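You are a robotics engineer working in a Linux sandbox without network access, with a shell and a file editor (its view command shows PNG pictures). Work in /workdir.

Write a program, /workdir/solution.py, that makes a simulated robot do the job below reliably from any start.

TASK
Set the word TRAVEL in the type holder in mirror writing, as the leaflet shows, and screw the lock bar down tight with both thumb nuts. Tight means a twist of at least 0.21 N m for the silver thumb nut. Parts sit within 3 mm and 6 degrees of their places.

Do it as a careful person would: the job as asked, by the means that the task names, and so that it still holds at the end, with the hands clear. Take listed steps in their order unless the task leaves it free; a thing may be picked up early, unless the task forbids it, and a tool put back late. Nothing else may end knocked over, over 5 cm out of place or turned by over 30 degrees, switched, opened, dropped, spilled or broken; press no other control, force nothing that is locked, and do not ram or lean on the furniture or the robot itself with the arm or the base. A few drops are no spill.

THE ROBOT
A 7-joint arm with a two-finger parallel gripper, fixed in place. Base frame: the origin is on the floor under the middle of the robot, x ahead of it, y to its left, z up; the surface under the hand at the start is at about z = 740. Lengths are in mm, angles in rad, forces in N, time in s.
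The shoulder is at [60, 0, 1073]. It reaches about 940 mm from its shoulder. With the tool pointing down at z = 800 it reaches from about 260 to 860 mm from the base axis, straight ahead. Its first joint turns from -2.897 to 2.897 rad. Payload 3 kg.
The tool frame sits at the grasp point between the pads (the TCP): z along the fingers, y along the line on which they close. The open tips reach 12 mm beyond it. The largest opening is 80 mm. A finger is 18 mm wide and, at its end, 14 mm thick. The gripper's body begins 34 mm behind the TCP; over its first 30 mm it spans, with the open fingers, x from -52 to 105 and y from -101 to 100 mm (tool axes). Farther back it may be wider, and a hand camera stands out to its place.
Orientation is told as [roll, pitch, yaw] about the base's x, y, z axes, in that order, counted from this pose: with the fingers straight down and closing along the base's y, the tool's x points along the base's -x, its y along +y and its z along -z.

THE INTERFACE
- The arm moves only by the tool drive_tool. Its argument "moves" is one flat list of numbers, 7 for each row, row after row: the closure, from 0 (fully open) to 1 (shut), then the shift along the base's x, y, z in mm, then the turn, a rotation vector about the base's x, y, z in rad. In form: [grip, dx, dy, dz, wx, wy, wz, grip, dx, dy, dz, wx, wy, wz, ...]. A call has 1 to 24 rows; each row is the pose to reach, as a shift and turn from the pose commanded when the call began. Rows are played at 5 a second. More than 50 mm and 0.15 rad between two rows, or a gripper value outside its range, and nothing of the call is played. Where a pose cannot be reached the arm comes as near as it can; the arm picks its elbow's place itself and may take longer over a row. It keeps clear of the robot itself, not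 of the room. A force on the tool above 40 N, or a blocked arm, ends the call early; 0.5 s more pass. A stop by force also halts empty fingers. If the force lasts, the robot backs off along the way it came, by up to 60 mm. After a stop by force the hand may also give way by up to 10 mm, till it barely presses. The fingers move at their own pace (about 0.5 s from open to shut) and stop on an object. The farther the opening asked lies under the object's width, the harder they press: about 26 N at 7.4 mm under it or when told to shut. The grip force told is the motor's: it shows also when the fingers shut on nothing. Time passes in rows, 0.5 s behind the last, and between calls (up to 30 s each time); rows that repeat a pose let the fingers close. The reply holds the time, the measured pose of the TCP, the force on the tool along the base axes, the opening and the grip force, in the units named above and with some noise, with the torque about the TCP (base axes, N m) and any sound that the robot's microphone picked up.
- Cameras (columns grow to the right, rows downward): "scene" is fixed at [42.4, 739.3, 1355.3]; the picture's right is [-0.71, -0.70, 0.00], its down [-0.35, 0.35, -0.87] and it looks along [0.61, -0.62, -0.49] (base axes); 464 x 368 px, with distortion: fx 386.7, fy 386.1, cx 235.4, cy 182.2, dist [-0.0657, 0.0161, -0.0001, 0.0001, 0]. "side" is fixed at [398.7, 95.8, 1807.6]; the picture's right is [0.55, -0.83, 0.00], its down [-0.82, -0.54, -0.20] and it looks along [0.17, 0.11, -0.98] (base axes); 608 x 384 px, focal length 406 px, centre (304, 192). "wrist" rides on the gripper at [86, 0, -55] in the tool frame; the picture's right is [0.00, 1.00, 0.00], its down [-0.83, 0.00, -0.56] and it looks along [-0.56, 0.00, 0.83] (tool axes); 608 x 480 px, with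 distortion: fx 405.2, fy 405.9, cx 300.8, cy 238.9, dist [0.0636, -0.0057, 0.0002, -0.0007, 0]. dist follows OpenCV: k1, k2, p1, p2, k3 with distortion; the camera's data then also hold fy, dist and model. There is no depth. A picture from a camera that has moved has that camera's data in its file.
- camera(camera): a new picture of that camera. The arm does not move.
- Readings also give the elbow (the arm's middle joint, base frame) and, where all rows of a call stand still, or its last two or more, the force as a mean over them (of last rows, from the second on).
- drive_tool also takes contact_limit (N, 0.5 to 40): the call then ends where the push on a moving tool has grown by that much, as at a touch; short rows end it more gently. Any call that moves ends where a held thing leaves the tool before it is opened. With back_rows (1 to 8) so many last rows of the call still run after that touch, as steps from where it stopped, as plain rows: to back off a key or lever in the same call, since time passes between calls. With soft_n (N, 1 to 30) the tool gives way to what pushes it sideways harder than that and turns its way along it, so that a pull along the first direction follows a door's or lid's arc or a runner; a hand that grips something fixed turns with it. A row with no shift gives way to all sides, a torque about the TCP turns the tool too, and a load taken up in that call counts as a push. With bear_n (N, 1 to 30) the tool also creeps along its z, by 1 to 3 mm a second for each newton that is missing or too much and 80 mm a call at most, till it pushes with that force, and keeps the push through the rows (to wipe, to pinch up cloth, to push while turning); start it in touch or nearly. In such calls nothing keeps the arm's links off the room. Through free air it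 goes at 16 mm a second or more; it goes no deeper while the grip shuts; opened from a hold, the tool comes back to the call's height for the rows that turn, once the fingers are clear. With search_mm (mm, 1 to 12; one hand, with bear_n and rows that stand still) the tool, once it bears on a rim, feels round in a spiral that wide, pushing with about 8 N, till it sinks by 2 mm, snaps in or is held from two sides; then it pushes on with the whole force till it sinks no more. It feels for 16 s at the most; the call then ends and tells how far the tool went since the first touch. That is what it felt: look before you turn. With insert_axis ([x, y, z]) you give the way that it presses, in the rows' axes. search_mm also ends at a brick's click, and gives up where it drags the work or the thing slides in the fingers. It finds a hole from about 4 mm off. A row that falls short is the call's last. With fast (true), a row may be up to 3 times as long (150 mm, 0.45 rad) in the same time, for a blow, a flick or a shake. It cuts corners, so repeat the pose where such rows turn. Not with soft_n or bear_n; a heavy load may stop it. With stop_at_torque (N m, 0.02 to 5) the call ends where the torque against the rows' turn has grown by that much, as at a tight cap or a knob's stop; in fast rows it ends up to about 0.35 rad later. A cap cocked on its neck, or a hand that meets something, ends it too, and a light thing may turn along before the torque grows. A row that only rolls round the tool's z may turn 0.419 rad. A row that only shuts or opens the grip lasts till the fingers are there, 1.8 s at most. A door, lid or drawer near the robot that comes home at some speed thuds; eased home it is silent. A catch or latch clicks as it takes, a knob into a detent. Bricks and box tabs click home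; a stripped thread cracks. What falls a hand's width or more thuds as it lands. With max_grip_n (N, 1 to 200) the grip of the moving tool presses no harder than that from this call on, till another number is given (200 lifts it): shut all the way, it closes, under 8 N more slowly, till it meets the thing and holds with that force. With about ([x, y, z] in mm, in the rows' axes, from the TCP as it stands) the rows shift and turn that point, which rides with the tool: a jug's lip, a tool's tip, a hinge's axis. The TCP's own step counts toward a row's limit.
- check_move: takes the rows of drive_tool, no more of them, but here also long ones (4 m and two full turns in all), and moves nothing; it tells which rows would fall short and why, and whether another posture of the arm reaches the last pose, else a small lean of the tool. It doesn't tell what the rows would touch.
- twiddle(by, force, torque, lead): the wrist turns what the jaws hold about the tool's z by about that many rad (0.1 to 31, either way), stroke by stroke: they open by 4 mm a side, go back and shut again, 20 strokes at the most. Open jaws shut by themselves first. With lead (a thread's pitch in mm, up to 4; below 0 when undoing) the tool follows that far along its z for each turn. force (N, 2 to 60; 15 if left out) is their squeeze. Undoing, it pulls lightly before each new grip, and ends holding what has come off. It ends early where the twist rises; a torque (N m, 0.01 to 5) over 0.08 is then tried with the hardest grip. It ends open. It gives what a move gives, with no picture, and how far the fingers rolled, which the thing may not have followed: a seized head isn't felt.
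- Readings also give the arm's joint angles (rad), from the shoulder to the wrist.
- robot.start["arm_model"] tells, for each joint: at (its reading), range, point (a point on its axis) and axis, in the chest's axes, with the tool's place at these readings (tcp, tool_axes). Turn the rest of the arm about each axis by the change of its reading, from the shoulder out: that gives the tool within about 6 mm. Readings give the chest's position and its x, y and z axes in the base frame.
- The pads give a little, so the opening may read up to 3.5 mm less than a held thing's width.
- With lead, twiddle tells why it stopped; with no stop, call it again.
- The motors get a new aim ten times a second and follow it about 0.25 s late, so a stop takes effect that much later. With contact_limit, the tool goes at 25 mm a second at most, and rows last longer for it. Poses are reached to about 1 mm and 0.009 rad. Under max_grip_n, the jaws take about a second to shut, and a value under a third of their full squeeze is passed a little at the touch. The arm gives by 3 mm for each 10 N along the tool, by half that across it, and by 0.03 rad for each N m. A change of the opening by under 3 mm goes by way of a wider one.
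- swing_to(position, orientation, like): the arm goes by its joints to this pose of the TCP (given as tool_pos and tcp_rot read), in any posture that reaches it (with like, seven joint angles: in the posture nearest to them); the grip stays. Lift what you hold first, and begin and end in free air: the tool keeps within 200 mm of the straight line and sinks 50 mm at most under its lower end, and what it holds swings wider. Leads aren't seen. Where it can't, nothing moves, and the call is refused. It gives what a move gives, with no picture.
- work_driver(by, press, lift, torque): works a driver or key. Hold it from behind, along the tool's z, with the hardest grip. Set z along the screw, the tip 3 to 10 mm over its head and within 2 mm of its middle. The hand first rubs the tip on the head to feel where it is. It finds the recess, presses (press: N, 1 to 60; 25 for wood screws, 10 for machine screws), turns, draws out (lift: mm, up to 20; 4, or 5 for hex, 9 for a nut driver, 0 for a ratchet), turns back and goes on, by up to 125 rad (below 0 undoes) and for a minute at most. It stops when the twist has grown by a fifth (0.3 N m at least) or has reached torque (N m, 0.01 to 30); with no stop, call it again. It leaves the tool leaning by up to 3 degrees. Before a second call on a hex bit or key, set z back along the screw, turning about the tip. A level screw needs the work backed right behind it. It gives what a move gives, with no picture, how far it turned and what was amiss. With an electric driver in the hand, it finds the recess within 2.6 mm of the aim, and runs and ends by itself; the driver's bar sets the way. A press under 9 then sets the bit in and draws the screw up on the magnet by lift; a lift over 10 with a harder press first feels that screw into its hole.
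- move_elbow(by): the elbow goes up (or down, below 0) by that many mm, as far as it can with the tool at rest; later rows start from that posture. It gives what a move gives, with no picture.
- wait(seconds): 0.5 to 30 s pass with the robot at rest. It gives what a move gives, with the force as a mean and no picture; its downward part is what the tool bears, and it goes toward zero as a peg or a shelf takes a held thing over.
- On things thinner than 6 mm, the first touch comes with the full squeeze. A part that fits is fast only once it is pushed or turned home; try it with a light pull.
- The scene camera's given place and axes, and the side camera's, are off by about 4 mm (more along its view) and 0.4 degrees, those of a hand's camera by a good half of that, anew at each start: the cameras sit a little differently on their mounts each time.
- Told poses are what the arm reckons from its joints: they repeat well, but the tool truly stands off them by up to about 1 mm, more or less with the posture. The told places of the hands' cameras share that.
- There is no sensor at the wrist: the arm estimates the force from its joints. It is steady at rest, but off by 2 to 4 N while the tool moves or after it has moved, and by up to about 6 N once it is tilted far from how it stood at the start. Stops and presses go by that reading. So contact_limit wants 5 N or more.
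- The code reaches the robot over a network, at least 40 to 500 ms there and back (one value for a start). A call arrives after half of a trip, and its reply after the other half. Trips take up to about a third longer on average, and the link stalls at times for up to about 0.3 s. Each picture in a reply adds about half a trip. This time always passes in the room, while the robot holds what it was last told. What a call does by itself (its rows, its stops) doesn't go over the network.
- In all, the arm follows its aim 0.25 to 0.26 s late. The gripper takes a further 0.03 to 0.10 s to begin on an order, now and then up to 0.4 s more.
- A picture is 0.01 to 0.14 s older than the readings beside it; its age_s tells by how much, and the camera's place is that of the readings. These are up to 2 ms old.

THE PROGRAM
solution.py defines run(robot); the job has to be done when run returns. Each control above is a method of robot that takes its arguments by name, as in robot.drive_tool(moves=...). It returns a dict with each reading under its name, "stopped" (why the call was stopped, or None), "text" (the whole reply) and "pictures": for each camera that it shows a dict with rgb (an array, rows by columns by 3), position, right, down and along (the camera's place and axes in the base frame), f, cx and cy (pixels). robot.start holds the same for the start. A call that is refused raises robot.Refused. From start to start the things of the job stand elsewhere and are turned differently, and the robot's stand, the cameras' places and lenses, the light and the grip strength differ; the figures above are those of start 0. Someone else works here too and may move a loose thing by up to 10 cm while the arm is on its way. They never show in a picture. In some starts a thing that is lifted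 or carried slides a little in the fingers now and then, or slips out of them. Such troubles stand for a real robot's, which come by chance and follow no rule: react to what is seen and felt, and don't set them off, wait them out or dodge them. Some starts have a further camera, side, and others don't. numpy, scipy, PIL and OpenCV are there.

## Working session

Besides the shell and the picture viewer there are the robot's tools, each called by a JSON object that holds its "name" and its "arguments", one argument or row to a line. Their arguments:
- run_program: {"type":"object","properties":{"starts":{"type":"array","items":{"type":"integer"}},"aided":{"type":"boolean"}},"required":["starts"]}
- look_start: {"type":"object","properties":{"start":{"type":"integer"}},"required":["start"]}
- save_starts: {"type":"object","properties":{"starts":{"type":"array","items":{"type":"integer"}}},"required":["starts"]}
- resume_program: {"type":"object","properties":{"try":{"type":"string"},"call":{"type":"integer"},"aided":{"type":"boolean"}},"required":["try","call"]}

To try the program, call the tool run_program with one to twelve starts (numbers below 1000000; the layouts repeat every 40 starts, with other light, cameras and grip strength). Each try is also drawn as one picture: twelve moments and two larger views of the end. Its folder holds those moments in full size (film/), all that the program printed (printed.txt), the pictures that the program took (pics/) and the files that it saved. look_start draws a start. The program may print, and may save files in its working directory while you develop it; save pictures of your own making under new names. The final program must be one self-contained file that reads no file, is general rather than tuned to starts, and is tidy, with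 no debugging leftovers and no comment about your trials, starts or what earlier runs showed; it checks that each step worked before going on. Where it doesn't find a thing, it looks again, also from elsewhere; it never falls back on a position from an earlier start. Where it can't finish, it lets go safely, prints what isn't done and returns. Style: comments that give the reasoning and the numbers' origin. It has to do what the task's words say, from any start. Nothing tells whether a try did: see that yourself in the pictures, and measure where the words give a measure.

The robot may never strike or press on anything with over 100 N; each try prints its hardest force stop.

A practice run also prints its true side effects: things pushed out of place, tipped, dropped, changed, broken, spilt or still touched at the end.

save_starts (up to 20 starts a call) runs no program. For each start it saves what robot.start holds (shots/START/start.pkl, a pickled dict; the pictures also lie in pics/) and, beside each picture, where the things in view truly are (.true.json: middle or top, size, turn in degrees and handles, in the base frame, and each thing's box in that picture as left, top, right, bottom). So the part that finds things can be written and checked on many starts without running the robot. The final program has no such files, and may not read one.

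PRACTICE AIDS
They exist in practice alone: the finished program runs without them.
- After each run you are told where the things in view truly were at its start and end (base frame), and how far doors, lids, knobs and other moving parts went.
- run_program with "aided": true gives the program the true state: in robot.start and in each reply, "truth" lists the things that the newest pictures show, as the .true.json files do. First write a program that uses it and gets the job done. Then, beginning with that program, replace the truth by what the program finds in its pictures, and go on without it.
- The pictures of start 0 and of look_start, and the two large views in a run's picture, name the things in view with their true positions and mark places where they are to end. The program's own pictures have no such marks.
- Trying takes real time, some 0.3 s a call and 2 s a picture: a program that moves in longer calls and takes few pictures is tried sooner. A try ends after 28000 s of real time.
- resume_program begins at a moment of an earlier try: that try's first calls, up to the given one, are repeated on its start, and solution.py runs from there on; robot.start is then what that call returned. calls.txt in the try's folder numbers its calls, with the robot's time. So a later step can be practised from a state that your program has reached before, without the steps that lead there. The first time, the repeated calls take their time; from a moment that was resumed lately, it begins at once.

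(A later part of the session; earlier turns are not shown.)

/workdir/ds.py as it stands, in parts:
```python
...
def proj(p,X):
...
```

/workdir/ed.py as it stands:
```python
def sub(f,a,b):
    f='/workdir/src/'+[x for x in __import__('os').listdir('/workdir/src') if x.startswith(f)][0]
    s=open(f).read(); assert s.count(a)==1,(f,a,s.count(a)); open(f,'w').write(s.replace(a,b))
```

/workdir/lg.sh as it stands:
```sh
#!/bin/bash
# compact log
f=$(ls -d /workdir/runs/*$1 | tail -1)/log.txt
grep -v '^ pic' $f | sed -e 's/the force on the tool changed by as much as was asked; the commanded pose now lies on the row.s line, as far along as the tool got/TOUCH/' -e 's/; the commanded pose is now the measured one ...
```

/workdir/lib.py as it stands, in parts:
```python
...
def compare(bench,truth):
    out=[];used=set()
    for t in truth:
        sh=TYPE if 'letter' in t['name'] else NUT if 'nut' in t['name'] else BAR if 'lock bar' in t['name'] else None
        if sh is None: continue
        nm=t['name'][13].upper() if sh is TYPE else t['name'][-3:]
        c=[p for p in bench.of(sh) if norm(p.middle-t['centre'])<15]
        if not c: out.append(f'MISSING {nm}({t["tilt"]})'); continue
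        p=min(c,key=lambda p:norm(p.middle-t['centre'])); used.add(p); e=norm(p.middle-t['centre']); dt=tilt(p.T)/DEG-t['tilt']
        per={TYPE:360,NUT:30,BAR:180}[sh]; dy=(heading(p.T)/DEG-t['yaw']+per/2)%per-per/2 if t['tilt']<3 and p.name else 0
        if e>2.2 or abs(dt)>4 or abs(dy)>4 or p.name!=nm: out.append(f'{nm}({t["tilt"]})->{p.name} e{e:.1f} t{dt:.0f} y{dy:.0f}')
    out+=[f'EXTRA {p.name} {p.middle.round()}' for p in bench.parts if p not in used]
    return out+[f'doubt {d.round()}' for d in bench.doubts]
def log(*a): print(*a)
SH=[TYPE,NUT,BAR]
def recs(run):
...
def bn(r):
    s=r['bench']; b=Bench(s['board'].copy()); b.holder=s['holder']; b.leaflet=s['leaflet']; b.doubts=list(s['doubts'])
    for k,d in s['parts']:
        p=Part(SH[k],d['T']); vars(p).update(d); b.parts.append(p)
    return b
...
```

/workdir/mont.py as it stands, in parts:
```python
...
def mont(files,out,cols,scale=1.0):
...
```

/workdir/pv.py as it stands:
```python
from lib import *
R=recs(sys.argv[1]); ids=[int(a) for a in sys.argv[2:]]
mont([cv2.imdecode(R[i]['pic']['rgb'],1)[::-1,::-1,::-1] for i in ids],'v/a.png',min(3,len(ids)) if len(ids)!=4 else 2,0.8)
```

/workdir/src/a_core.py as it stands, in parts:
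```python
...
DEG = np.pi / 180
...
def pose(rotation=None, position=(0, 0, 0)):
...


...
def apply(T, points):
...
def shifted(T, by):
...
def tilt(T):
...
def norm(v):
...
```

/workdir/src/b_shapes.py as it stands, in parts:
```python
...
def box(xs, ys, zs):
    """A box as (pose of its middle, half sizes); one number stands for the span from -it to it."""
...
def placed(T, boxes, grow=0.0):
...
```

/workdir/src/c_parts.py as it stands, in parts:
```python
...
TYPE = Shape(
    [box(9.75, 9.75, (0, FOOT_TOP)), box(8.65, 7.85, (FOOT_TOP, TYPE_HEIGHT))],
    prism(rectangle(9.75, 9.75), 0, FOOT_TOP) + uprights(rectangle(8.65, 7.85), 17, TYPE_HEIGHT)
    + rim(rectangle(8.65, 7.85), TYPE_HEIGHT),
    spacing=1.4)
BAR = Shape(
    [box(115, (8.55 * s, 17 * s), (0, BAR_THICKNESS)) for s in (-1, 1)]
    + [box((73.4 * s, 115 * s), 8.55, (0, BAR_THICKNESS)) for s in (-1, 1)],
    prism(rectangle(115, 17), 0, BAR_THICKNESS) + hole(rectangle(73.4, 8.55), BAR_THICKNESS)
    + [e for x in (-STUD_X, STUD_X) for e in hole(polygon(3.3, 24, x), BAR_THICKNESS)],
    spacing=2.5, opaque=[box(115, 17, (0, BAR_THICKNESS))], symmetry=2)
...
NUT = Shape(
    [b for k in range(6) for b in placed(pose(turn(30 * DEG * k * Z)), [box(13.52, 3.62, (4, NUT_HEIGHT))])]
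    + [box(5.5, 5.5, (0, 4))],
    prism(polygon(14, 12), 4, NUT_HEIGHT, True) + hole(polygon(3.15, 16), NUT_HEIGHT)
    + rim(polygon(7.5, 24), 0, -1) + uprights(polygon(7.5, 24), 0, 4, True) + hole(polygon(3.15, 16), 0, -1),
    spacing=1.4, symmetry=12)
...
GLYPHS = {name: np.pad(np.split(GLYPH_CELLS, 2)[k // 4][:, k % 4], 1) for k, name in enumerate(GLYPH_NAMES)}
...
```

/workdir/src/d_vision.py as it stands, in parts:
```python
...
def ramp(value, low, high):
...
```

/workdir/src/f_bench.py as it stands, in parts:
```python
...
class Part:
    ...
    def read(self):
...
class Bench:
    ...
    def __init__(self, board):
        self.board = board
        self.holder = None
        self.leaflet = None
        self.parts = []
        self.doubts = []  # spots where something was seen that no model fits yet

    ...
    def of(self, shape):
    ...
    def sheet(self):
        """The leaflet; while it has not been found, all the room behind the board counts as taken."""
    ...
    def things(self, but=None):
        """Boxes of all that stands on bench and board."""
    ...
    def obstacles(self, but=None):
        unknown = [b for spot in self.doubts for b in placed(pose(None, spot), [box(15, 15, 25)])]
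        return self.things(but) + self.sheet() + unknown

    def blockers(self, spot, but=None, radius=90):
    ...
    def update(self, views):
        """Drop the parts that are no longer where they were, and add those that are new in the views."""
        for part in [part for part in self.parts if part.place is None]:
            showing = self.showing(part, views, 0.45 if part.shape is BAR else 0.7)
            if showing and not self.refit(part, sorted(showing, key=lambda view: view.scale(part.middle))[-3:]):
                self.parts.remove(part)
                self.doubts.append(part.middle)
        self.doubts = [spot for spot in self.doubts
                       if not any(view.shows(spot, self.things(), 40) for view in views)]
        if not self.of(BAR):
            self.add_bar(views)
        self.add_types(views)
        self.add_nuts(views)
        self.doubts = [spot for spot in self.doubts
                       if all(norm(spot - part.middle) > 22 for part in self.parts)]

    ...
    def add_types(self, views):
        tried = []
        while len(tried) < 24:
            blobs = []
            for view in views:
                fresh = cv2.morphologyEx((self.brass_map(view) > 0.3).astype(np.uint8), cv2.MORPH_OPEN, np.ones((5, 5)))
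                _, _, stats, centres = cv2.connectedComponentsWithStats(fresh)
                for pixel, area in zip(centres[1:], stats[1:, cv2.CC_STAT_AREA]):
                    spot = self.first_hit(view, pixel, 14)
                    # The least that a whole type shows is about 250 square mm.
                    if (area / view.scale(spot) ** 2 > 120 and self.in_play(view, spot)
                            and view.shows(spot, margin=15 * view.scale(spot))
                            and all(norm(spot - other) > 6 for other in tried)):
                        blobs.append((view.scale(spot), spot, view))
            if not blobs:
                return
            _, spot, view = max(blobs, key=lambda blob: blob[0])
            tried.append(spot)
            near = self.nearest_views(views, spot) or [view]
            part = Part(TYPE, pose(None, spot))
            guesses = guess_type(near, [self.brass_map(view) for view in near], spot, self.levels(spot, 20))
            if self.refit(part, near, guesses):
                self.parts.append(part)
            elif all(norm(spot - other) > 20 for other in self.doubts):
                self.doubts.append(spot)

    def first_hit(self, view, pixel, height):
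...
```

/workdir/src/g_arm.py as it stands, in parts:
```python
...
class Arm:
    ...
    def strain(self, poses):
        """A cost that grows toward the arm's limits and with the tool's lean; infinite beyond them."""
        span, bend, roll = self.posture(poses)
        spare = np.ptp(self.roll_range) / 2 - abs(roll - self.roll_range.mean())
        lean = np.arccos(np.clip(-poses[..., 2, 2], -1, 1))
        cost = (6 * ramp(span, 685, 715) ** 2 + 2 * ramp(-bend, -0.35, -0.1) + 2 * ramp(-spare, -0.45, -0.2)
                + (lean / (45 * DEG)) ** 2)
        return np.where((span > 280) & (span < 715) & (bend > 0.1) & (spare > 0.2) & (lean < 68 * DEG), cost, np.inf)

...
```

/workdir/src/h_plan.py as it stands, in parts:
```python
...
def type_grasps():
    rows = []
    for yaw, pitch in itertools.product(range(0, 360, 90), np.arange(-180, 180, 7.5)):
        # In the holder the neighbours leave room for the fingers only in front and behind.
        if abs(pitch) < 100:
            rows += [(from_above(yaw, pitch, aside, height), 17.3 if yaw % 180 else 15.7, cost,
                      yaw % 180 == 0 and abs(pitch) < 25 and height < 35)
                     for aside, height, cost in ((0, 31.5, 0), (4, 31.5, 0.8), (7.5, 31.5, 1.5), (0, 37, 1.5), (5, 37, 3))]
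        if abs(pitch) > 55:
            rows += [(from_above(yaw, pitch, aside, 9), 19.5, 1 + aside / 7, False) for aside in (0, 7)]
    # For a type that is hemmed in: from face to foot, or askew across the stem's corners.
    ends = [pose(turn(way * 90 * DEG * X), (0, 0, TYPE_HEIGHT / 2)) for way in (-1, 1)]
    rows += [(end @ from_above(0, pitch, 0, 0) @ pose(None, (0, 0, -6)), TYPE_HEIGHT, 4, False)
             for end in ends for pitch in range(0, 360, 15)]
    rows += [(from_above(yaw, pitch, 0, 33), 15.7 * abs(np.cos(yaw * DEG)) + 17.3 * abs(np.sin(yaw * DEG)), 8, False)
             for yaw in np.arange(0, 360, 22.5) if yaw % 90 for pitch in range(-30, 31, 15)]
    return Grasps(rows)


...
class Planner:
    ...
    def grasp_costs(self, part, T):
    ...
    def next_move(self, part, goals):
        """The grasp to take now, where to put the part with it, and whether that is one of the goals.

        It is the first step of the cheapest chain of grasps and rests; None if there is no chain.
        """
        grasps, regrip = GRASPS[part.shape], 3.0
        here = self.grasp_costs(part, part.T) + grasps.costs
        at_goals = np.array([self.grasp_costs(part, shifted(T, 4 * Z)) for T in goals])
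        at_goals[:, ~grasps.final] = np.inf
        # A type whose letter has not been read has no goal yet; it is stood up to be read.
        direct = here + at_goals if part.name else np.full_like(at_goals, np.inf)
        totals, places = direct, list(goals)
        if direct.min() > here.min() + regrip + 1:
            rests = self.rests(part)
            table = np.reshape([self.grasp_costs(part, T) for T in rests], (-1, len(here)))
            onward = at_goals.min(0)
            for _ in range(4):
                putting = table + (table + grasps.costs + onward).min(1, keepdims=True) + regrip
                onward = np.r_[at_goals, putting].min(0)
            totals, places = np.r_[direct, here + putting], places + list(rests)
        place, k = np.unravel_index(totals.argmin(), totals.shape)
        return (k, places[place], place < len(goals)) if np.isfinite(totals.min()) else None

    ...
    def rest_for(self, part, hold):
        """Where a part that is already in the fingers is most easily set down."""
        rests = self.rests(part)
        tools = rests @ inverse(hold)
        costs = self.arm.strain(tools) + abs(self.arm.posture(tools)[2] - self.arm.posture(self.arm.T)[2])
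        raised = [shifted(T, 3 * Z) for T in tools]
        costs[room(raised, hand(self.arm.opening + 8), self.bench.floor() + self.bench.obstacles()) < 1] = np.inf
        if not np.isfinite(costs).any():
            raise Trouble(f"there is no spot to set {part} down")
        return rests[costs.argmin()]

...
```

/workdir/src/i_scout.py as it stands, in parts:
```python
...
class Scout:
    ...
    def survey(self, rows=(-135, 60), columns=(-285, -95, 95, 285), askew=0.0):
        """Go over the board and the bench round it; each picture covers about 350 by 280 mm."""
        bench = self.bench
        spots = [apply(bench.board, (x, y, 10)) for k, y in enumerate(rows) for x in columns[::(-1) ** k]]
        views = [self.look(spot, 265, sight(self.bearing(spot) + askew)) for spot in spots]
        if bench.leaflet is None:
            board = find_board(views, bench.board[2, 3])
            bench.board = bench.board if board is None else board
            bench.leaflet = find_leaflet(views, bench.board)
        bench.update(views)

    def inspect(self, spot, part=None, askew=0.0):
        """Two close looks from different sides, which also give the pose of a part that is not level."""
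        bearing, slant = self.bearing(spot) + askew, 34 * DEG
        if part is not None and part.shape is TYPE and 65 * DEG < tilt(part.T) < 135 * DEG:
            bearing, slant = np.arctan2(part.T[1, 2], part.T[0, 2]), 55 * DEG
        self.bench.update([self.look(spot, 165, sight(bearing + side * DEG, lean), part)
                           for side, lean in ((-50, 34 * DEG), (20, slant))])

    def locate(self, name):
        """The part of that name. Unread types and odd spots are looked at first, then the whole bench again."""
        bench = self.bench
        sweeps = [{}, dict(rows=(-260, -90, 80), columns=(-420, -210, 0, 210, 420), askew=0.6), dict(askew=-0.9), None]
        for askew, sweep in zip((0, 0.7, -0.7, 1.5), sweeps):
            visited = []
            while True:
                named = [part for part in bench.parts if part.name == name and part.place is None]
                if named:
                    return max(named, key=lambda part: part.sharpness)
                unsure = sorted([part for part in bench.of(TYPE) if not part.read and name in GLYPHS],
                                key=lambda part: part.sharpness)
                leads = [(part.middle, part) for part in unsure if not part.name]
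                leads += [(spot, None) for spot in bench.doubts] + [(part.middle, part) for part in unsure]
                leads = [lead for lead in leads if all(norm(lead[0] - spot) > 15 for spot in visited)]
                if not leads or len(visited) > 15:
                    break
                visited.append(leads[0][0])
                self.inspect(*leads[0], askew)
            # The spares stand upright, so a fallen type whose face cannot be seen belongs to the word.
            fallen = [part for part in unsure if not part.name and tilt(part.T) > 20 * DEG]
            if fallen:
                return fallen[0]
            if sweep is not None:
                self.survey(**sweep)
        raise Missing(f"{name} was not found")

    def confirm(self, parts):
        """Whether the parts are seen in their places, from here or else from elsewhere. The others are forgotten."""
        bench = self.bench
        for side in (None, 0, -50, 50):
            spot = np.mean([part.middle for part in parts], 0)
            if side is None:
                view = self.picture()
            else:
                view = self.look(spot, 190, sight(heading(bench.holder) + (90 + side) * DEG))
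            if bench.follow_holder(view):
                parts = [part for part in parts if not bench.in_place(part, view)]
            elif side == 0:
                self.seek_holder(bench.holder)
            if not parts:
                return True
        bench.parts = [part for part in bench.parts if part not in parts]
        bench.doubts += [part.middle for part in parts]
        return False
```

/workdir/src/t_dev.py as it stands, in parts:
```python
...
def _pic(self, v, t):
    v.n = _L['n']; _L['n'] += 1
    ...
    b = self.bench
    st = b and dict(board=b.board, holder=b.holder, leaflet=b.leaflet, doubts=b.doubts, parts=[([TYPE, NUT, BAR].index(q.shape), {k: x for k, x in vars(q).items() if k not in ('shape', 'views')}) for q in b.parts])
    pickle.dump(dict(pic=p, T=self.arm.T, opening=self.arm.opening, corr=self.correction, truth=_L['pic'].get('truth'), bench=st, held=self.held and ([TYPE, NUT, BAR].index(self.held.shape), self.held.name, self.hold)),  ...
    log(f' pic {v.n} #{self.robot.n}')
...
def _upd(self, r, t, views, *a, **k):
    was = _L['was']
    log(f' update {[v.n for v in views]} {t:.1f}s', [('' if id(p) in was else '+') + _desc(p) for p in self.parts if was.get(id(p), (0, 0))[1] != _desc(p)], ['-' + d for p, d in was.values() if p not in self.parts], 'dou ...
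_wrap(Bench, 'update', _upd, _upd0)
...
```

```bash
cd /workdir && awk '/bring E/{f=1} f' runs/016_start1/log.txt | cut -c1-260 | head -46
```

```text
==== bring E
inspect
 pic 30 #156
 pic 31 #159
 update [30, 31] 0.2s ['E@[741.1 490.8 768.2] t0 y-83 s2.1'] [] doubts [array([754.,  92., 764.]), array([662., 253., 793.])]
plan 2.1s E@[741.1 490.8 768.2] t0 y-83 s2.1 k 280 REST [504. 290. 740.] t0 at [ 0.   0.  31.5] lean 30->30 cost 0.6 [686.758   0.436   0.681]
 pic 32 #162
 update [32] 0.1s ['E@[742.2 491.  767.8] t0 y-81 s1.5'] [] doubts [array([754.,  92., 764.]), array([662., 253., 793.])]
 pic 33 #172
hold [-0.259 -0.394  4.777  0.002  0.394 -0.001] 0.65 first [-0.207 -0.435  3.593 -0.     0.315  0.   ] 0.66 100 opening 15.8
 update [33] 0.0s [] [] doubts [array([754.,  92., 764.]), array([662., 253., 793.])]
 pic 34 #175
hold [-1.036  0.395  0.031  0.    -0.113 -0.   ] 0.62 first [-1.234  0.321  0.292  0.    -0.108 -0.001] 0.66 15 opening 15.8
 update [34] 0.0s [] [] doubts [array([754.,  92., 764.]), array([662., 253., 793.])]
inspect
 pic 35 #183
 pic 36 #186
 update [35, 36] 0.5s ['+None@[497.  454.2 748.8] t96 y-28 s0.0'] ['-E@[504.  450.  749.4] t90 y60 s1.5'] doubts [array([754.,  92., 764.]), array([662., 253., 793.])]
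inspect
 pic 37 #189
 pic 38 #192
 update [37, 38] 0.1s ['None@[496.9 454.6 748.3] t96 y-26 s0.0'] [] doubts [array([754.,  92., 764.]), array([662., 253., 793.])]
inspect
 pic 39 #196
 pic 40 #199
 update [39, 40] 0.8s ['bar@[775.6 169.7 764.3] t0 y90 s0.0', 'F@[705.5 -20.2 768.7] t0 y-90 s1.9'] [] doubts [array([662., 253., 793.]), array([756.,  97., 764.])]
inspect
 pic 41 #202
 pic 42 #205
 update [41, 42] 0.3s ['bar@[775.4 169.6 764.1] t0 y90 s0.0', 'nut@[605.7 375.3 756.7] t0 y-173 s0.0'] [] doubts []
inspect
 pic 43 #208
 pic 44 #211
 update [43, 44] 0.3s ['L@[ 616.6 -146.5  768.4] t0 y176 s2.1', 'nut@[796.5 -98.5 756.7] t0 y16 s0.0'] [] doubts []
inspect
 pic 45 #214
 pic 46 #217
 update [45, 46] 0.4s ['K@[635.3 419.5 768.2] t0 y-90 s2.1', 'nut@[605.3 375.5 756.5] t0 y-173 s0.0'] [] doubts []
inspect
 pic 47 #220
 pic 48 #223
 update [47, 48] 0.2s ['None@[497.1 454.3 748.4] t96 y-28 s0.0'] [] doubts []
plan 2.2s None@[497.1 454.3 748.4] t96 y-28 s0.0 k 35 REST [520. 441. 749.] t90 at [-7.  0.  9.] lean 6->0 cost 0.4 [550.64    0.503  -1.784]
 pic 49 #226
 update [49] 0.1s ['None@[496.8 454.4 748.3] t96 y-28 s0.0'] [] doubts []
 pic 50 #235
```

```bash
cd /workdir && python3 pv.py 016_start1 33 34 35 36 37 38
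```

```text
(no output)
```

View /workdir/v/a.png

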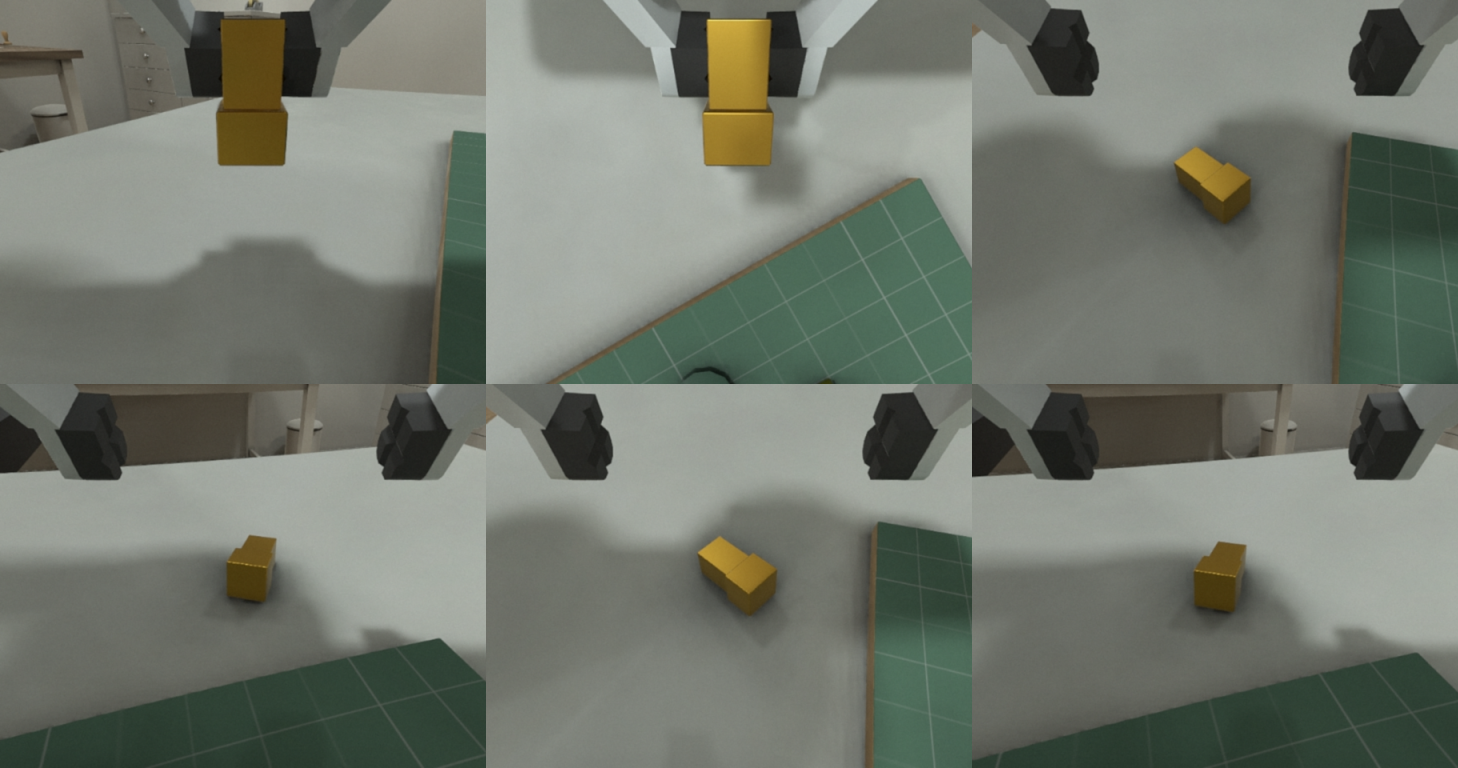

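```bash
cd /workdir && cat > q.py <<'E'
from ed import sub
sub('i_','np.arctan2(part.T[1, 2], part.T[0, 2]), 55 * DEG','np.arctan2(-part.T[1, 2], -part.T[0, 2]), 55 * DEG')
sub('g_','''                + (lean / (45 * DEG)) ** 2)''','''                + (lean / (45 * DEG)) ** 2 + 4 * ramp(lean, 55 * DEG, 68 * DEG))''')
sub('h_','((0, 31.5, 0), (4, 31.5, 0.8), (7.5, 31.5, 1.5), (0, 37, 1.5), (5, 37, 3))]','''((0, 31.5, 0), (4, 31.5, 0.8), (7.5, 31.5, 1.5), (10, 31.5, 2),
                                                 (0, 37, 1.5), (5, 37, 3))]''')
sub('h_','abs(pitch) < 25 and height < 35)','abs(pitch) < 25 and height < 35 and aside < 8)')
sub('h_','''        at_goals = np.array([self.grasp_costs(part, shifted(T, 4 * Z)) for T in goals])
        at_goals[:, ~grasps.final] = np.inf
        # A type whose letter has not been read has no goal yet; it is stood up to be read.
        direct = here + at_goals if part.name else np.full_like(at_goals, np.inf)
        totals, places = direct, list(goals)
        if direct.min() > here.min() + regrip + 1:
            rests = self.rests(part)
            table = np.reshape([self.grasp_costs(part, T) for T in rests], (-1, len(here)))
''','''        if part.name is None:  # an unread type has no goal yet; it is stood up to be read
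            goals = [T for T in self.rests(part) if tilt(T) < DEG]
        at_goals = np.reshape([self.grasp_costs(part, shifted(T, 4 * Z)) for T in goals], (-1, len(here)))
        at_goals[:, ~grasps.final & bool(part.name)] = np.inf
        direct = here + at_goals
        totals, places = direct, list(goals)
        if direct.min() > here.min() + regrip + 1:
            rests = self.rests(part)
            # A part never comes to rest quite as foreseen, so awkward grasps count for more there.
            table = 1.5 * np.reshape([self.grasp_costs(part, T) for T in rests], (-1, len(here)))
''')
sub('h_','''        return (k, places[place], place < len(goals)) if np.isfinite(totals.min()) else None''',
'''        return (k, places[place], bool(part.name) and place < len(goals)) if np.isfinite(totals.min()) else None''')
sub('h_','''        raised = [shifted(T, 3 * Z) for T in tools]''','''        costs += 6 * (1 - rests[:, 2, 2])  # upright if it can be
        raised = [shifted(T, 3 * Z) for T in tools]''')
# doubts become parts
sub('f_','self.doubts = []  # spots where something was seen that no model fits yet','self.doubts = []  # (shape, spot): where such a part seemed to be, though no model fits yet')
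sub('f_','''        unknown = [b for spot in self.doubts for b in placed(pose(None, spot), [box(15, 15, 25)])]
        return self.things(but) + self.sheet() + unknown
''','''        brass = [b for shape, spot in self.doubts if shape is TYPE for b in placed(pose(None, spot), [box(15, 15, 25)])]
        return self.things(but) + self.sheet() + brass

    def doubt(self, shape, spot):
        if all(other is not shape or norm(spot - where) > 20 for other, where in self.doubts):
            self.doubts.append((shape, spot))

    def forget(self, part):
        self.parts.remove(part)
        self.doubt(part.shape, part.middle)
''')
sub('f_','''                self.parts.remove(part)
                self.doubts.append(part.middle)
        self.doubts = [spot for spot in self.doubts
''','''                self.forget(part)
        self.doubts = [(shape, spot) for shape, spot in self.doubts
''')
sub('f_','''        self.doubts = [spot for spot in self.doubts
                       if all(norm(spot - part.middle) > 22 for part in self.parts)]''','''        self.doubts = [(shape, spot) for shape, spot in self.doubts
                       if all(norm(spot - part.middle) > 22 for part in self.parts)]''')
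s=open('src/f_bench.py').read()
old='''            elif all(norm(spot - other) > 20 for other in self.doubts):
                self.doubts.append(spot)
'''
s=s.replace(old,'            else:\n                self.doubt(TYPE, spot)\n',1).replace(old,'            else:\n                self.doubt(NUT, spot)\n',1)
open('src/f_bench.py','w').write(s)
sub('i_','''        bench.parts = [part for part in bench.parts if part not in parts]
        bench.doubts += [part.middle for part in parts]
''','''        for part in parts:
            bench.forget(part)
''')
sub('i_','''        bench = self.bench
        sweeps =''','''        bench, shape = self.bench, {"bar": BAR, "nut": NUT}.get(name, TYPE)
        sweeps =''')
sub('i_','''sorted([part for part in bench.of(TYPE) if not part.read and name in GLYPHS],
                                key=lambda part: part.sharpness)''','''sorted([part for part in bench.of(shape) if not part.read], key=lambda part: part.sharpness)''')
sub('i_','''                leads += [(spot, None) for spot in bench.doubts] + [(part.middle, part) for part in unsure]
''','''                leads += [(spot, None) for other, spot in bench.doubts if other is shape]
                leads += [(part.middle, part) for part in unsure]
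''')
sub('t_dev',"[d.round() for d in self.doubts]","[('TNB'[[TYPE, NUT, BAR].index(s)], *d.round().astype(int).tolist()) for s, d in self.doubts]")
sub('t_dev',"doubts=b.doubts","doubts=[([TYPE, NUT, BAR].index(s), d) for s, d in b.doubts]")
s=open('lib.py').read().replace("b.doubts=list(s['doubts'])","b.doubts=[(SH[d[0]],d[1]) for d in s['doubts'] if len(d)==2]").replace("f'doubt {d.round()}' for d in bench.doubts","f'doubt{SH.index(s)} {d.round()}' for s,d in bench.doubts"); open('lib.py','w').write(s)
E
python3 q.py && ./build.sh dev
cat > sm.sh <<'E'
#!/bin/bash
# very compact summary of runs matching $1
for d in $(ls -d /workdir/runs/$1*); do echo "## $(basename $d) pics $(grep -c '^ pic' $d/log.txt) insp $(grep -c '^inspect' $d/log.txt) surv $(grep -c '^survey' $d/log.txt) rests $(grep -c 'REST' $d/log.txt) search $(grep -c '^ search' $d/log.txt) strokes $(grep -c stroke $d/log.txt) $(grep END $d/log.txt | cut -c5-13)"
awk '/==== bring/{b=$3} /mishap|TROUBLE in bring|Error/{print "   " b ": " $0}' $d/log.txt | cut -c1-150 | uniq -c | head -${2:-8}; done
E
chmod +x sm.sh
```

```text
1868 solution.py
```

{"name": "run_program", "arguments": {
  "starts": [1,6],
  "aided": true
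}}

```text
start 1: the program ran to its end; ended at 960 s after 511 calls; force stops 0; side effects: none; picture: runs/017_start1/film.png
truly, at the start (base frame, mm): brass letter v type middle [585.0, 118.0, 769.0], turned 137.0 degrees; brass letter e type middle [741.0, 491.0, 769.0], turned -81.0 degrees; brass letter t type middle [724.0, 315.0, 769.0], turned 102.0 degrees; brass letter a type middle [566.0, 160.0, 769.0], turned -99.0 degrees; brass letter l type middle [616.0, -146.0, 769.0], turned 175.0 degrees; brass letter r type middle [838.0, 208.0, 769.0], turned -22.0 degrees; lock bar middle [775.0, 170.0, 765.0], turned -90.0 degrees; silver thumb nut middle [605.0, 376.0, 757.0], turned -158.0 degrees; silver thumb nut middle [796.0, -98.0, 757.0], turned 34.0 degrees; brass letter f type middle [705.0, -20.0, 769.0], turned -90.0 degrees
truly, at the end (base frame, mm): brass letter v type middle [665.0, 182.0, 783.0], turned -90.0 degrees; brass letter e type middle [665.0, 207.0, 783.0], turned -90.0 degrees; brass letter t type middle [665.0, 109.0, 783.0], turned -90.0 degrees; brass letter a type middle [665.0, 158.0, 783.0], turned -90.0 degrees; brass letter l type middle [665.0, 231.0, 783.0], turned -90.0 degrees; brass letter r type middle [665.0, 134.0, 783.0], turned -90.0 degrees; lock bar middle [590.0, 151.0, 781.0], turned -165.0 degrees; silver thumb nut middle [605.0, 376.0, 757.0], turned -158.0 degrees; silver thumb nut middle [796.0, -98.0, 757.0], turned 34.0 degrees; type holder middle [665.0, 170.0, 776.0], turned -90.0 degrees; green project board middle [705.0, 170.0, 751.0], turned -90.0 degrees; brass letter f type middle [705.0, -20.0, 769.0], turned -90.0 degrees; brass letter k type middle [635.0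, 420.0, 769.0], turned -90.0 degrees; journal title leaflet middle [970.0, 170.0, 873.0], turned -90.0 degrees
Stopped, since there is no spot to set the bar down. Not done: the lock bar, 2 of the thumb nuts.

start 6: the program ran to its end; ended at 757 s after 443 calls; force stops 0; side effects: none; picture: runs/017_start6/film.png
truly, at the start (base frame, mm): brass letter v type middle [496.0, -47.0, 759.0], turned -84.0 degrees; brass letter e type middle [551.0, 62.0, 769.0], turned 156.0 degrees; brass letter t type middle [493.0, 186.0, 759.0], turned 120.0 degrees; brass letter a type middle [547.0, -286.0, 769.0], turned -84.0 degrees; brass letter l type middle [497.0, -190.0, 759.0], turned 45.0 degrees; brass letter r type middle [787.0, 41.0, 769.0], turned 121.0 degrees; lock bar middle [725.0, 20.0, 765.0], turned -90.0 degrees; silver thumb nut middle [537.0, 302.0, 757.0], turned -48.0 degrees; silver thumb nut middle [758.0, -133.0, 757.0], turned 122.0 degrees; brass letter f type middle [655.0, -170.0, 769.0], turned -90.0 degrees; type holder middle [615.0, 20.0, 776.0], turned -90.0 degrees; green project board middle [655.0, 20.0, 751.0], turned -90.0 degrees
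truly, at the end (base frame, mm): brass letter v type middle [615.0, 32.0, 783.0], turned -90.0 degrees; brass letter e type middle [551.0, 62.0, 769.0], turned 156.0 degrees; brass letter t type middle [615.0, -42.0, 783.0], turned -90.0 degrees; brass letter a type middle [615.0, 8.0, 783.0], turned -90.0 degrees; brass letter l type middle [497.0, -190.0, 759.0], turned 45.0 degrees; brass letter r type middle [615.0, -17.0, 783.0], turned -90.0 degrees; lock bar middle [725.0, 20.0, 765.0], turned -90.0 degrees; silver thumb nut middle [537.0, 302.0, 757.0], turned -48.0 degrees; silver thumb nut middle [758.0, -133.0, 757.0], turned 122.0 degrees; type holder middle [615.0, 20.0, 776.0], turned -90.0 degrees; green project board middle [655.0, 20.0, 751.0], turned -90.0 degrees; brass letter f type middle [655.0, -170.0, 769.0], turned -90.0 degrees; brass letter k type middle [585.0, 270.0, 769.0], turned -90.0 degrees; journal title leaflet middle [927.0, 18.0, 873.0], turned -91.0 degrees
Stopped, since V was not found. Not done: type V, type E, type L, the lock bar, 2 of the thumb nuts.
```

```bash
cd /workdir; ./sm.sh 017; ./lg.sh start1 150 | awk '/bring bar/{f=1} f' | grep -v "^ update\|^ #\| off " | awk '/stroke/{n++; if(n%6==1||n>34&&n<48)print; next}1' | head -70
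```

```text
## 017_start1 pics 88 insp 12 surv 1 rests 9 search 0 strokes 0 cpu 59.55
      1    E: mishap: the hand did not get there (stopped in row 1: the held thing left the tool; the commanded pose is now the measured one)
      1    E: mishap: the hand did not get there (stopped in row 17: the held thing left the tool; the commanded pose is now the measured one)
      1    E: mishap: the hand did not get there (stopped in row 9: the held thing left the tool; the commanded pose is now the measured one)
      1    bar: mishap: the bar does not go in
     15    bar: mishap: there is no spot to set the bar down
      1    bar: TROUBLE in bring there is no spot to set the bar down
## 017_start6 pics 124 insp 15 surv 7 rests 1 search 0 strokes 0 cpu 60.57
      1    V: mishap: type V does not sit in its place
==== bring bar
plan 0.1s bar@[775.1 170.1 764.2] t0 y90 s0.0 k 94 final at [ 0. 0. 10.5] lean 3->3 cost 0.1 [663.908 0.917 -1.342]
hold [-0.377 -0.144 0.174 -0.002 0. -0. ] 0.8 first [-0.405 -0.144 0.216 -0.002 0.001 0. ] 0.79 15 opening 33.6
holder [0. 0. 0. 0. 0. 0.] 0.0
hold [ 0.1 0.109 0.16 -0.002 0.001 0.001] 0.78 first [ 0.117 0.111 0.22 -0.002 0.002 0.001] 0.77 15 opening 33.6
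holder [0. 0. 0. 0. 0. 0.] 0.0
hold [ 0.168 -0.067 0.059 -0.002 -0. 0. ] 0.81 first [ 0.172 -0.067 0.082 -0.002 0. 0. ] 0.81 1 opening 33.6
holder [0. 0. 0. 0. 0. 0.] 0.0
mishap: the bar does not go in
mishap: there is no spot to set the bar down
mishap: there is no spot to set the bar down
mishap: there is no spot to set the bar down
mishap: there is no spot to set the bar down
mishap: there is no spot to set the bar down
mishap: there is no spot to set the bar down
mishap: there is no spot to set the bar down
mishap: there is no spot to set the bar down
mishap: there is no spot to set the bar down
mishap: there is no spot to set the bar down
mishap: there is no spot to set the bar down
mishap: there is no spot to set the bar down
mishap: there is no spot to set the bar down
mishap: there is no spot to set the bar down
mishap: there is no spot to set the bar down
TROUBLE in bring there is no spot to set the bar down
END cpu 59.554049217
```

```bash
cd /workdir && awk '/bring E/{f=1} /bring L/{f=0} f' runs/017_start1/log.txt | grep -v "^ pic\|^TROUBLE\|^  #" | sed 's/  */ /g' | cut -c1-200 | head -60; awk '/bring bar/{f=1} f' runs/017_start1/log.txt | grep "pic" | head -4; awk '/bring V/{f=1} f' runs/017_start6/log.txt | grep -v "^  #" | sed 's/  */ /g'| cut -c1-200 | head -40
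```

```text
==== bring E
inspect
 update [29, 30] 0.2s ['E@[741. 490.7 768.7] t0 y-84 s2.1'] [] doubts []
plan 1.9s E@[741. 490.7 768.7] t0 y-84 s2.1 k 316 REST [506. 290. 740.] t0 at [ 0. 0. 31.5] lean 30->30 cost 0.6 [687.134 0.446 0.704]
 update [31] 0.1s ['E@[741.5 490.9 768.1] t0 y-81 s1.6'] [] doubts []
hold [-0.279 0.304 4.289 -0. 0.34 0. ] 0.67 first [-0.424 0.251 3.439 -0. 0.266 0. ] 0.66 15 opening 15.8
 update [32] 0.0s [] [] doubts []
hold [ 0.192 0.341 0.39 -0.001 -0.001 0.002] 0.57 first [-0.647 0.37 1.236 -0.001 -0.01 0.001] 0.67 15 opening 15.8
 update [33] 0.0s [] [] doubts []
inspect
 update [34, 35] 0.6s ['K@[635.1 419.7 768.5] t0 y-90 s1.1', 'nut@[604.1 376.1 756.8] t0 y-86 s0.0', '+E@[503.1 454. 748.8] t94 y56 s1.7'] ['-E@[506. 450. 749.5] t90 y60 s1.6'] doubts []
plan 2.1s E@[503.1 454. 748.8] t94 y56 s1.7 k 261 REST [522. 441. 750.] t90 at [ -0. -10. 31.5] lean 4->0 cost 0.2 [553.341 0.534 -1.693]
 update [36] 0.0s ['E@[502.2 454. 748.5] t94 y56 s1.7'] [] doubts []
hold [-0.054 -0.179 -0.372 0.002 0.009 -0. ] 0.77 first [ 0.237 -0.145 -0.579 0.002 0.02 -0.002] 0.76 15 opening 15.6
 update [37] 0.0s [] [] doubts []
inspect
 update [38, 39] 0.2s ['K@[634.9 419.3 768.5] t0 y-90 s1.1', 'E@[506.1 449.7 748.6] t94 y61 s1.9'] [] doubts []
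plan 2.1s E@[506.1 449.7 748.6] t94 y61 s1.9 k 261 REST [522. 441. 750.] t90 at [ -0. -10. 31.5] lean 4->0 cost 0.2 [549.385 0.514 -1.798]
 update [40] 0.0s ['E@[505.1 449.7 748.5] t94 y62 s1.9'] [] doubts []
hold [ 0.085 0.804 -0.641 0.001 0.01 -0. ] 0.69 first [ 0.53 0.794 -1. 0.002 0.021 0. ] 0.75 15 opening 15.6
 update [41] 0.0s [] [] doubts []
inspect
 update [42, 43] 0.2s ['E@[506. 450.5 748.9] t94 y62 s1.8'] [] doubts []
plan 2.1s E@[506. 450.5 748.9] t94 y62 s1.8 k 261 REST [522. 441. 750.] t90 at [ -0. -10. 31.5] lean 4->0 cost 0.2 [550.226 0.519 -1.797]
 update [44] 0.0s ['E@[505.4 450.6 748.6] t94 y62 s1.8'] [] doubts []
hold [ 0.223 0.61 -0.305 0.003 0.006 -0.001] 0.74 first [ 0.589 0.574 -0.611 0.004 0.015 -0.001] 0.7 15 opening 15.6
 update [45] 0.0s [] [] doubts []
inspect
 update [46, 47] 0.3s ['K@[634.4 419.8 768.6] t0 y-90 s1.1', 'nut@[604. 376.2 756.8] t0 y-54 s0.0', 'E@[505.4 450. 749.1] t94 y62 s1.9'] [] doubts []
plan 2.2s E@[505.4 450. 749.1] t94 y62 s1.9 k 261 REST [522. 441. 750.] t90 at [ -0. -10. 31.5] lean 4->0 cost 0.2 [549.236 0.516 -1.799]
 update [48] 0.0s ['E@[505.1 449.8 748.9] t94 y62 s1.9'] [] doubts []
hold [ 0.445 -0.437 0.094 0.003 0.007 -0.002] 0.76 first [ 0.735 -0.399 -0.094 0.003 0.017 -0.005] 0.73 15 opening 15.6
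 update [49] 0.0s [] [] doubts []
inspect
 update [50, 51] 0.3s ['K@[634.4 419.5 768.5] t0 y-90 s1.1', 'nut@[603.7 376.1 756.8] t0 y-22 s0.0', 'E@[505.5 450.3 748.7] t94 y59 s1.8'] [] doubts []
plan 2.4s E@[505.5 450.3 748.7] t94 y59 s1.8 k 261 REST [522. 441. 750.] t90 at [ -0. -10. 31.5] lean 4->0 cost 0.2 [550.143 0.517 -1.753]
 update [52] 0.0s ['E@[505. 450.6 748.4] t94 y59 s1.8'] [] doubts []
mishap: the hand did not get there (stopped in row 1: the held thing left the tool; the commanded pose is now the measured one)
 update [53, 54] 0.8s ['K@[634.8 419.1 768.7] t0 y-90 s1.1', 'nut@[604.8 375.4 757. ] t0 y-23 s0.0', '+None@[502.5 451. 749.2] t95 y-9 s0.0'] [] doubts []
inspect
 update [55, 56] 0.2s ['E@[502.9 451. 748.7] t94 y60 s1.8'] [] doubts []
plan 1.9s E@[502.9 451. 748.7] t94 y60 s1.8 k 261 REST [522. 441. 750.] t90 at [ -0. -10. 31.5] lean 4->0 cost 0.2 [548.534 0.513 -1.77 ]
 update [57] 0.0s ['E@[502.2 451. 748.5] t95 y61 s1.8'] [] doubts []
hold [ 0.087 0.056 -0.425 0.001 0.008 -0.001] 0.82 first [ 0.392 0.076 -0.687 0.001 0.016 -0.002] 0.74 15 opening 15.6
 update [58] 0.0s [] [] doubts []
inspect
 update [59, 60] 0.3s ['E@[505.9 450.2 748.6] t94 y59 s1.8'] [] doubts []
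plan 2.2s E@[505.9 450.2 748.6] t94 y59 s1.8 k 261 REST [522. 441. 750.] t90 at [ -0. -10. 31.5] lean 4->0 cost 0.2 [550.221 0.517 -1.758]
 update [61] 0.0s ['E@[505.2 450.7 748.5] t95 y60 s1.8'] [] doubts []
hold [ 0.001 0.263 -0.411 0. 0.007 0.002] 0.71 first [ 0.32 0.241 -0.708 -0.001 0.023 0.004] 0.74 15 opening 15.6
 update [62] 0.0s [] [] doubts []
inspect
 update [63, 64] 0.2s ['E@[505.4 450.1 748.9] t94 y59 s1.8'] [] doubts []
plan 2.2s E@[505.4 450.1 748.9] t94 y59 s1.8 k 847 REST [506. 290. 740.] t0 at [ -0. -10. 31.5] lean 34->60 cost 5.7 [544.977 0.475 1.669]
 update [65] 0.2s ['K@[635.5 419.4 768.6] t0 y-90 s1.1', 'E@[506.2 449.6 748.6] t94 y61 s3.0'] ['-nut@[604.8 375.4 757. ] t0 y-23 s0.0'] doubts []
mishap: the hand did not get there (stopped in row 17: the held thing left the tool; the commanded pose is now the measured one)
 update [66, 67] 1.4s ['+E@[519.8 346.1 758.6] t0 y-15 s1.6', '+nut@[605. 375.3 756.7] t0 y-144 s0.0'] [] doubts []
plan 0.0s E@[519.8 346.1 758.6] t0 y-15 s1.6 k 568 final at [ 0. 0. 31.5] lean 0->0 cost 0.1 [496.794 0.452 -2.229]
 update [68] 0.1s ['E@[519.8 346.2 758.9] t0 y-15 s2.4'] [] doubts []
mishap: the hand did not get there (stopped in row 9: the held thing left the tool; the commanded pose is now the measured one)
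 pic 81 #449
 pic 82 #458
 pic 83 #461
 pic 84 #464
==== bring V
inspect
 pic 32 #150
 pic 33 #153
 update [32, 33] 0.5s ['None@[495.6 -48.2 758.3] t0 y95 s0.0'] [] doubts [('N', 563, 116, 764)]
inspect
 pic 34 #156
 pic 35 #159
 update [34, 35] 0.3s ['K@[584.6 269.1 768.6] t0 y-90 s2.1', 'nut@[536.7 301.1 756.8] t0 y-3 s0.0'] [] doubts [('N', 563, 116, 764)]
inspect
 pic 36 #162
 pic 37 #165
 update [36, 37] 0.3s ['None@[495.5 -47.8 759. ] t0 y96 s0.0', 'E@[550.6 61.1 768.4] t0 y155 s2.1'] [] doubts []
survey
 pic 38 #168
 pic 39 #171
 pic 40 #174
 pic 41 #177
 pic 42 #180
 pic 43 #183
 pic 44 #186
 pic 45 #189
 update [38, 39, 40, 41, 42, 43, 44, 45] 1.4s ['F@[ 654.4 -171.3 768.7] t0 y-89 s1.8', 'L@[ 496.5 -191. 758.9] t0 y44 s1.6'] [] doubts []
inspect
 pic 46 #192
 pic 47 #195
 update [46, 47] 0.3s ['None@[495.5 -48. 758.5] t0 y96 s0.0'] [] doubts []
survey
 pic 48 #198
 pic 49 #201
 pic 50 #204
 pic 51 #207
 pic 52 #210
 pic 53 #213
 pic 54 #216
 pic 55 #219
 pic 56 #222
 pic 57 #225
 pic 58 #228
 pic 59 #231
```

```bash
cd /workdir && cat > q.py <<'E'
from lib import *
R=recs('017_start1')
for i in (31,32,33):
    r=R[i]; t=[x for x in r['truth'] if 'letter e' in x['name']]
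    print(i,t and (t[0]['centre'],t[0]['tilt']), r['held'] and (apply(r['T']@r['held'][2],TYPE.middle), tilt(r['T']@r['held'][2])/DEG), 180-tilt(r['T'])/DEG)
R6=recs('017_start6')
ims=[cv2.imdecode(R[i]['pic']['rgb'],1)[::-1,::-1,::-1] for i in (31,32,82)]+[cv2.imdecode(R6[i]['pic']['rgb'],1)[::-1,::-1,::-1] for i in (32,33,37)]
mont(ims,'v/a.png',3,0.8)
E
python3 q.py;  awk '/bring V/{f=1} f' runs/017_start6/log.txt | grep -v "^  #\|^ pic" | sed 's/  */ /g'| cut -c1-170 | sed -n 12,50p
```

```text
31 ([741.0, 491.0, 769.0], 0) None 29.6794148569399
32 ([506.0, 289.0, 804.0], 0) (array([505.7 , 289.98, 803.72]), np.float64(0.06350150233354923)) 29.966139876557946
33 ([505.0, 451.0, 799.0], 70) (array([506.59, 449.91, 794.56]), np.float64(89.76769200127721)) 40.27893299769687
survey
 update [48, 49, 50, 51, 52, 53, 54, 55, 56, 57, 58, 59, 60, 61, 62] 1.9s ['F@[ 654.6 -171.3 768.6] t0 y-89 s1.8', 'L@[ 496.3 -191. 759.3] t0 y44 s1.7'] [] doubts []
inspect
 update [63, 64] 0.3s ['None@[495.5 -47.8 758.7] t0 y96 s0.0', 'L@[ 496.4 -191.1 759.2] t0 y44 s1.7'] [] doubts []
survey
 update [65, 66, 67, 68, 69, 70, 71, 72] 2.1s ['bar@[724.4 18.6 764.9] t0 y90 s0.0', 'F@[ 654.2 -171.3 768.8] t0 y-90 s2.1', 'E@[550.9 60.6 768.8] t0 y156 s1.9', 'L@[ 496
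inspect
 update [73, 74] 0.8s ['+V@[495.5 -48.1 758.4] t0 y-84 s2.2'] [] doubts []
plan 0.0s V@[495.5 -48.1 758.4] t0 y-84 s2.2 k 124 final at [ 0. 0. 31.5] lean 15->15 cost 0.5 [377.074 0.324 1.193]
 update [75] 0.1s ['V@[495.5 -47.7 759.2] t0 y-84 s2.6'] [] doubts []
hold [ 0.219 -0.809 0.133 0.002 -0.001 -0. ] 0.69 first [ 0.643 -0.828 0.101 0.001 -0.033 0. ] 0.73 15 opening 15.7
holder [-0.349 0.076 0.228 -0. 0. 0. ] 0.97
 off [ 0.264 0.12 -0.182 -0.005 0.002 -0.001]
 down [ 0.294 0.019 -0.277 0.003 -0. 0.001]
holder [-0.448 0.2 0.027 -0. -0. 0. ] 0.96
 in_place type V [-0.071 -0.315 1.159 -0.001 0.002 -0.039] 0.67 (None, 0.0)
holder [ 0.396 -0.286 -0.134 0. -0. 0. ] 0.89
 in_place type V [-0.391 -0.05 -0.494 0.001 -0.002 -0.005] 0.62 (None, 0.0)
holder [ 0.074 0.091 0.093 0. -0. -0.001] 0.95
 in_place type V [-0.296 0.208 -0.752 0. -0.002 -0.011] 0.66 (None, 0.0)
holder [-0.044 -0.273 -0.151 0. -0. 0.001] 0.93
 in_place type V [ 0.305 0.118 -0.649 0. 0.002 0.048] 0.53 ('V', np.float64(1.81436649319163))
mishap: type V does not sit in its place
 update [81, 82] 1.9s ['E@[550.9 60.9 768.5] t0 y155 s2.1'] [] doubts [('T', 604, 39, 793)]
inspect
 update [83, 84] 1.5s ['E@[550.7 61.2 768.4] t0 y155 s2.7'] [] doubts [('T', 604, 29, 793)]
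survey
 update [85, 86, 87, 88, 89, 90, 91, 92] 2.3s ['F@[ 654.3 -171.3 768.6] t0 y-89 s1.8', 'L@[ 496.3 -191. 758.8] t0 y45 s1.6'] [] doubts [('T', 598, 28, 793)]
inspect
 update [93, 94] 0.8s ['bar@[724.6 18.5 764.5] t0 y90 s0.0', 'E@[550.5 60.9 768.5] t0 y157 s2.6'] [] doubts [('T', 604, 31, 793)]
survey
 update [95, 96, 97, 98, 99, 100, 101, 102, 103, 104, 105, 106, 107, 108, 109] 3.0s ['F@[ 654.4 -171.4 768.6] t0 y-89 s1.8', 'L@[ 496.3 -191.1 759.2] t0 y44 s1.7'] [] dou
inspect
 update [110, 111] 1.7s ['bar@[724.4 18.5 764.6] t0 y90 s0.0', 'E@[550.5 60.9 768.5] t0 y156 s2.8'] [] doubts [('T', 614, 43, 793)]
inspect
 update [112, 113] 2.0s ['bar@[724.7 18.6 764.5] t0 y90 s0.0', 'E@[550.5 61.1 768.6] t0 y156 s3.0'] [] doubts [('T', 604, 34, 793), ('N', 624, 113, 793)]
survey
 update [114, 115, 116, 117, 118, 119, 120, 121] 2.2s ['bar@[724.1 19. 765. ] t0 y90 s0.0', 'F@[ 654.2 -171.2 768.8] t0 y-90 s2.1', 'E@[551.1 60.7 768.6] t0 y157 s1.9', '
inspect
```

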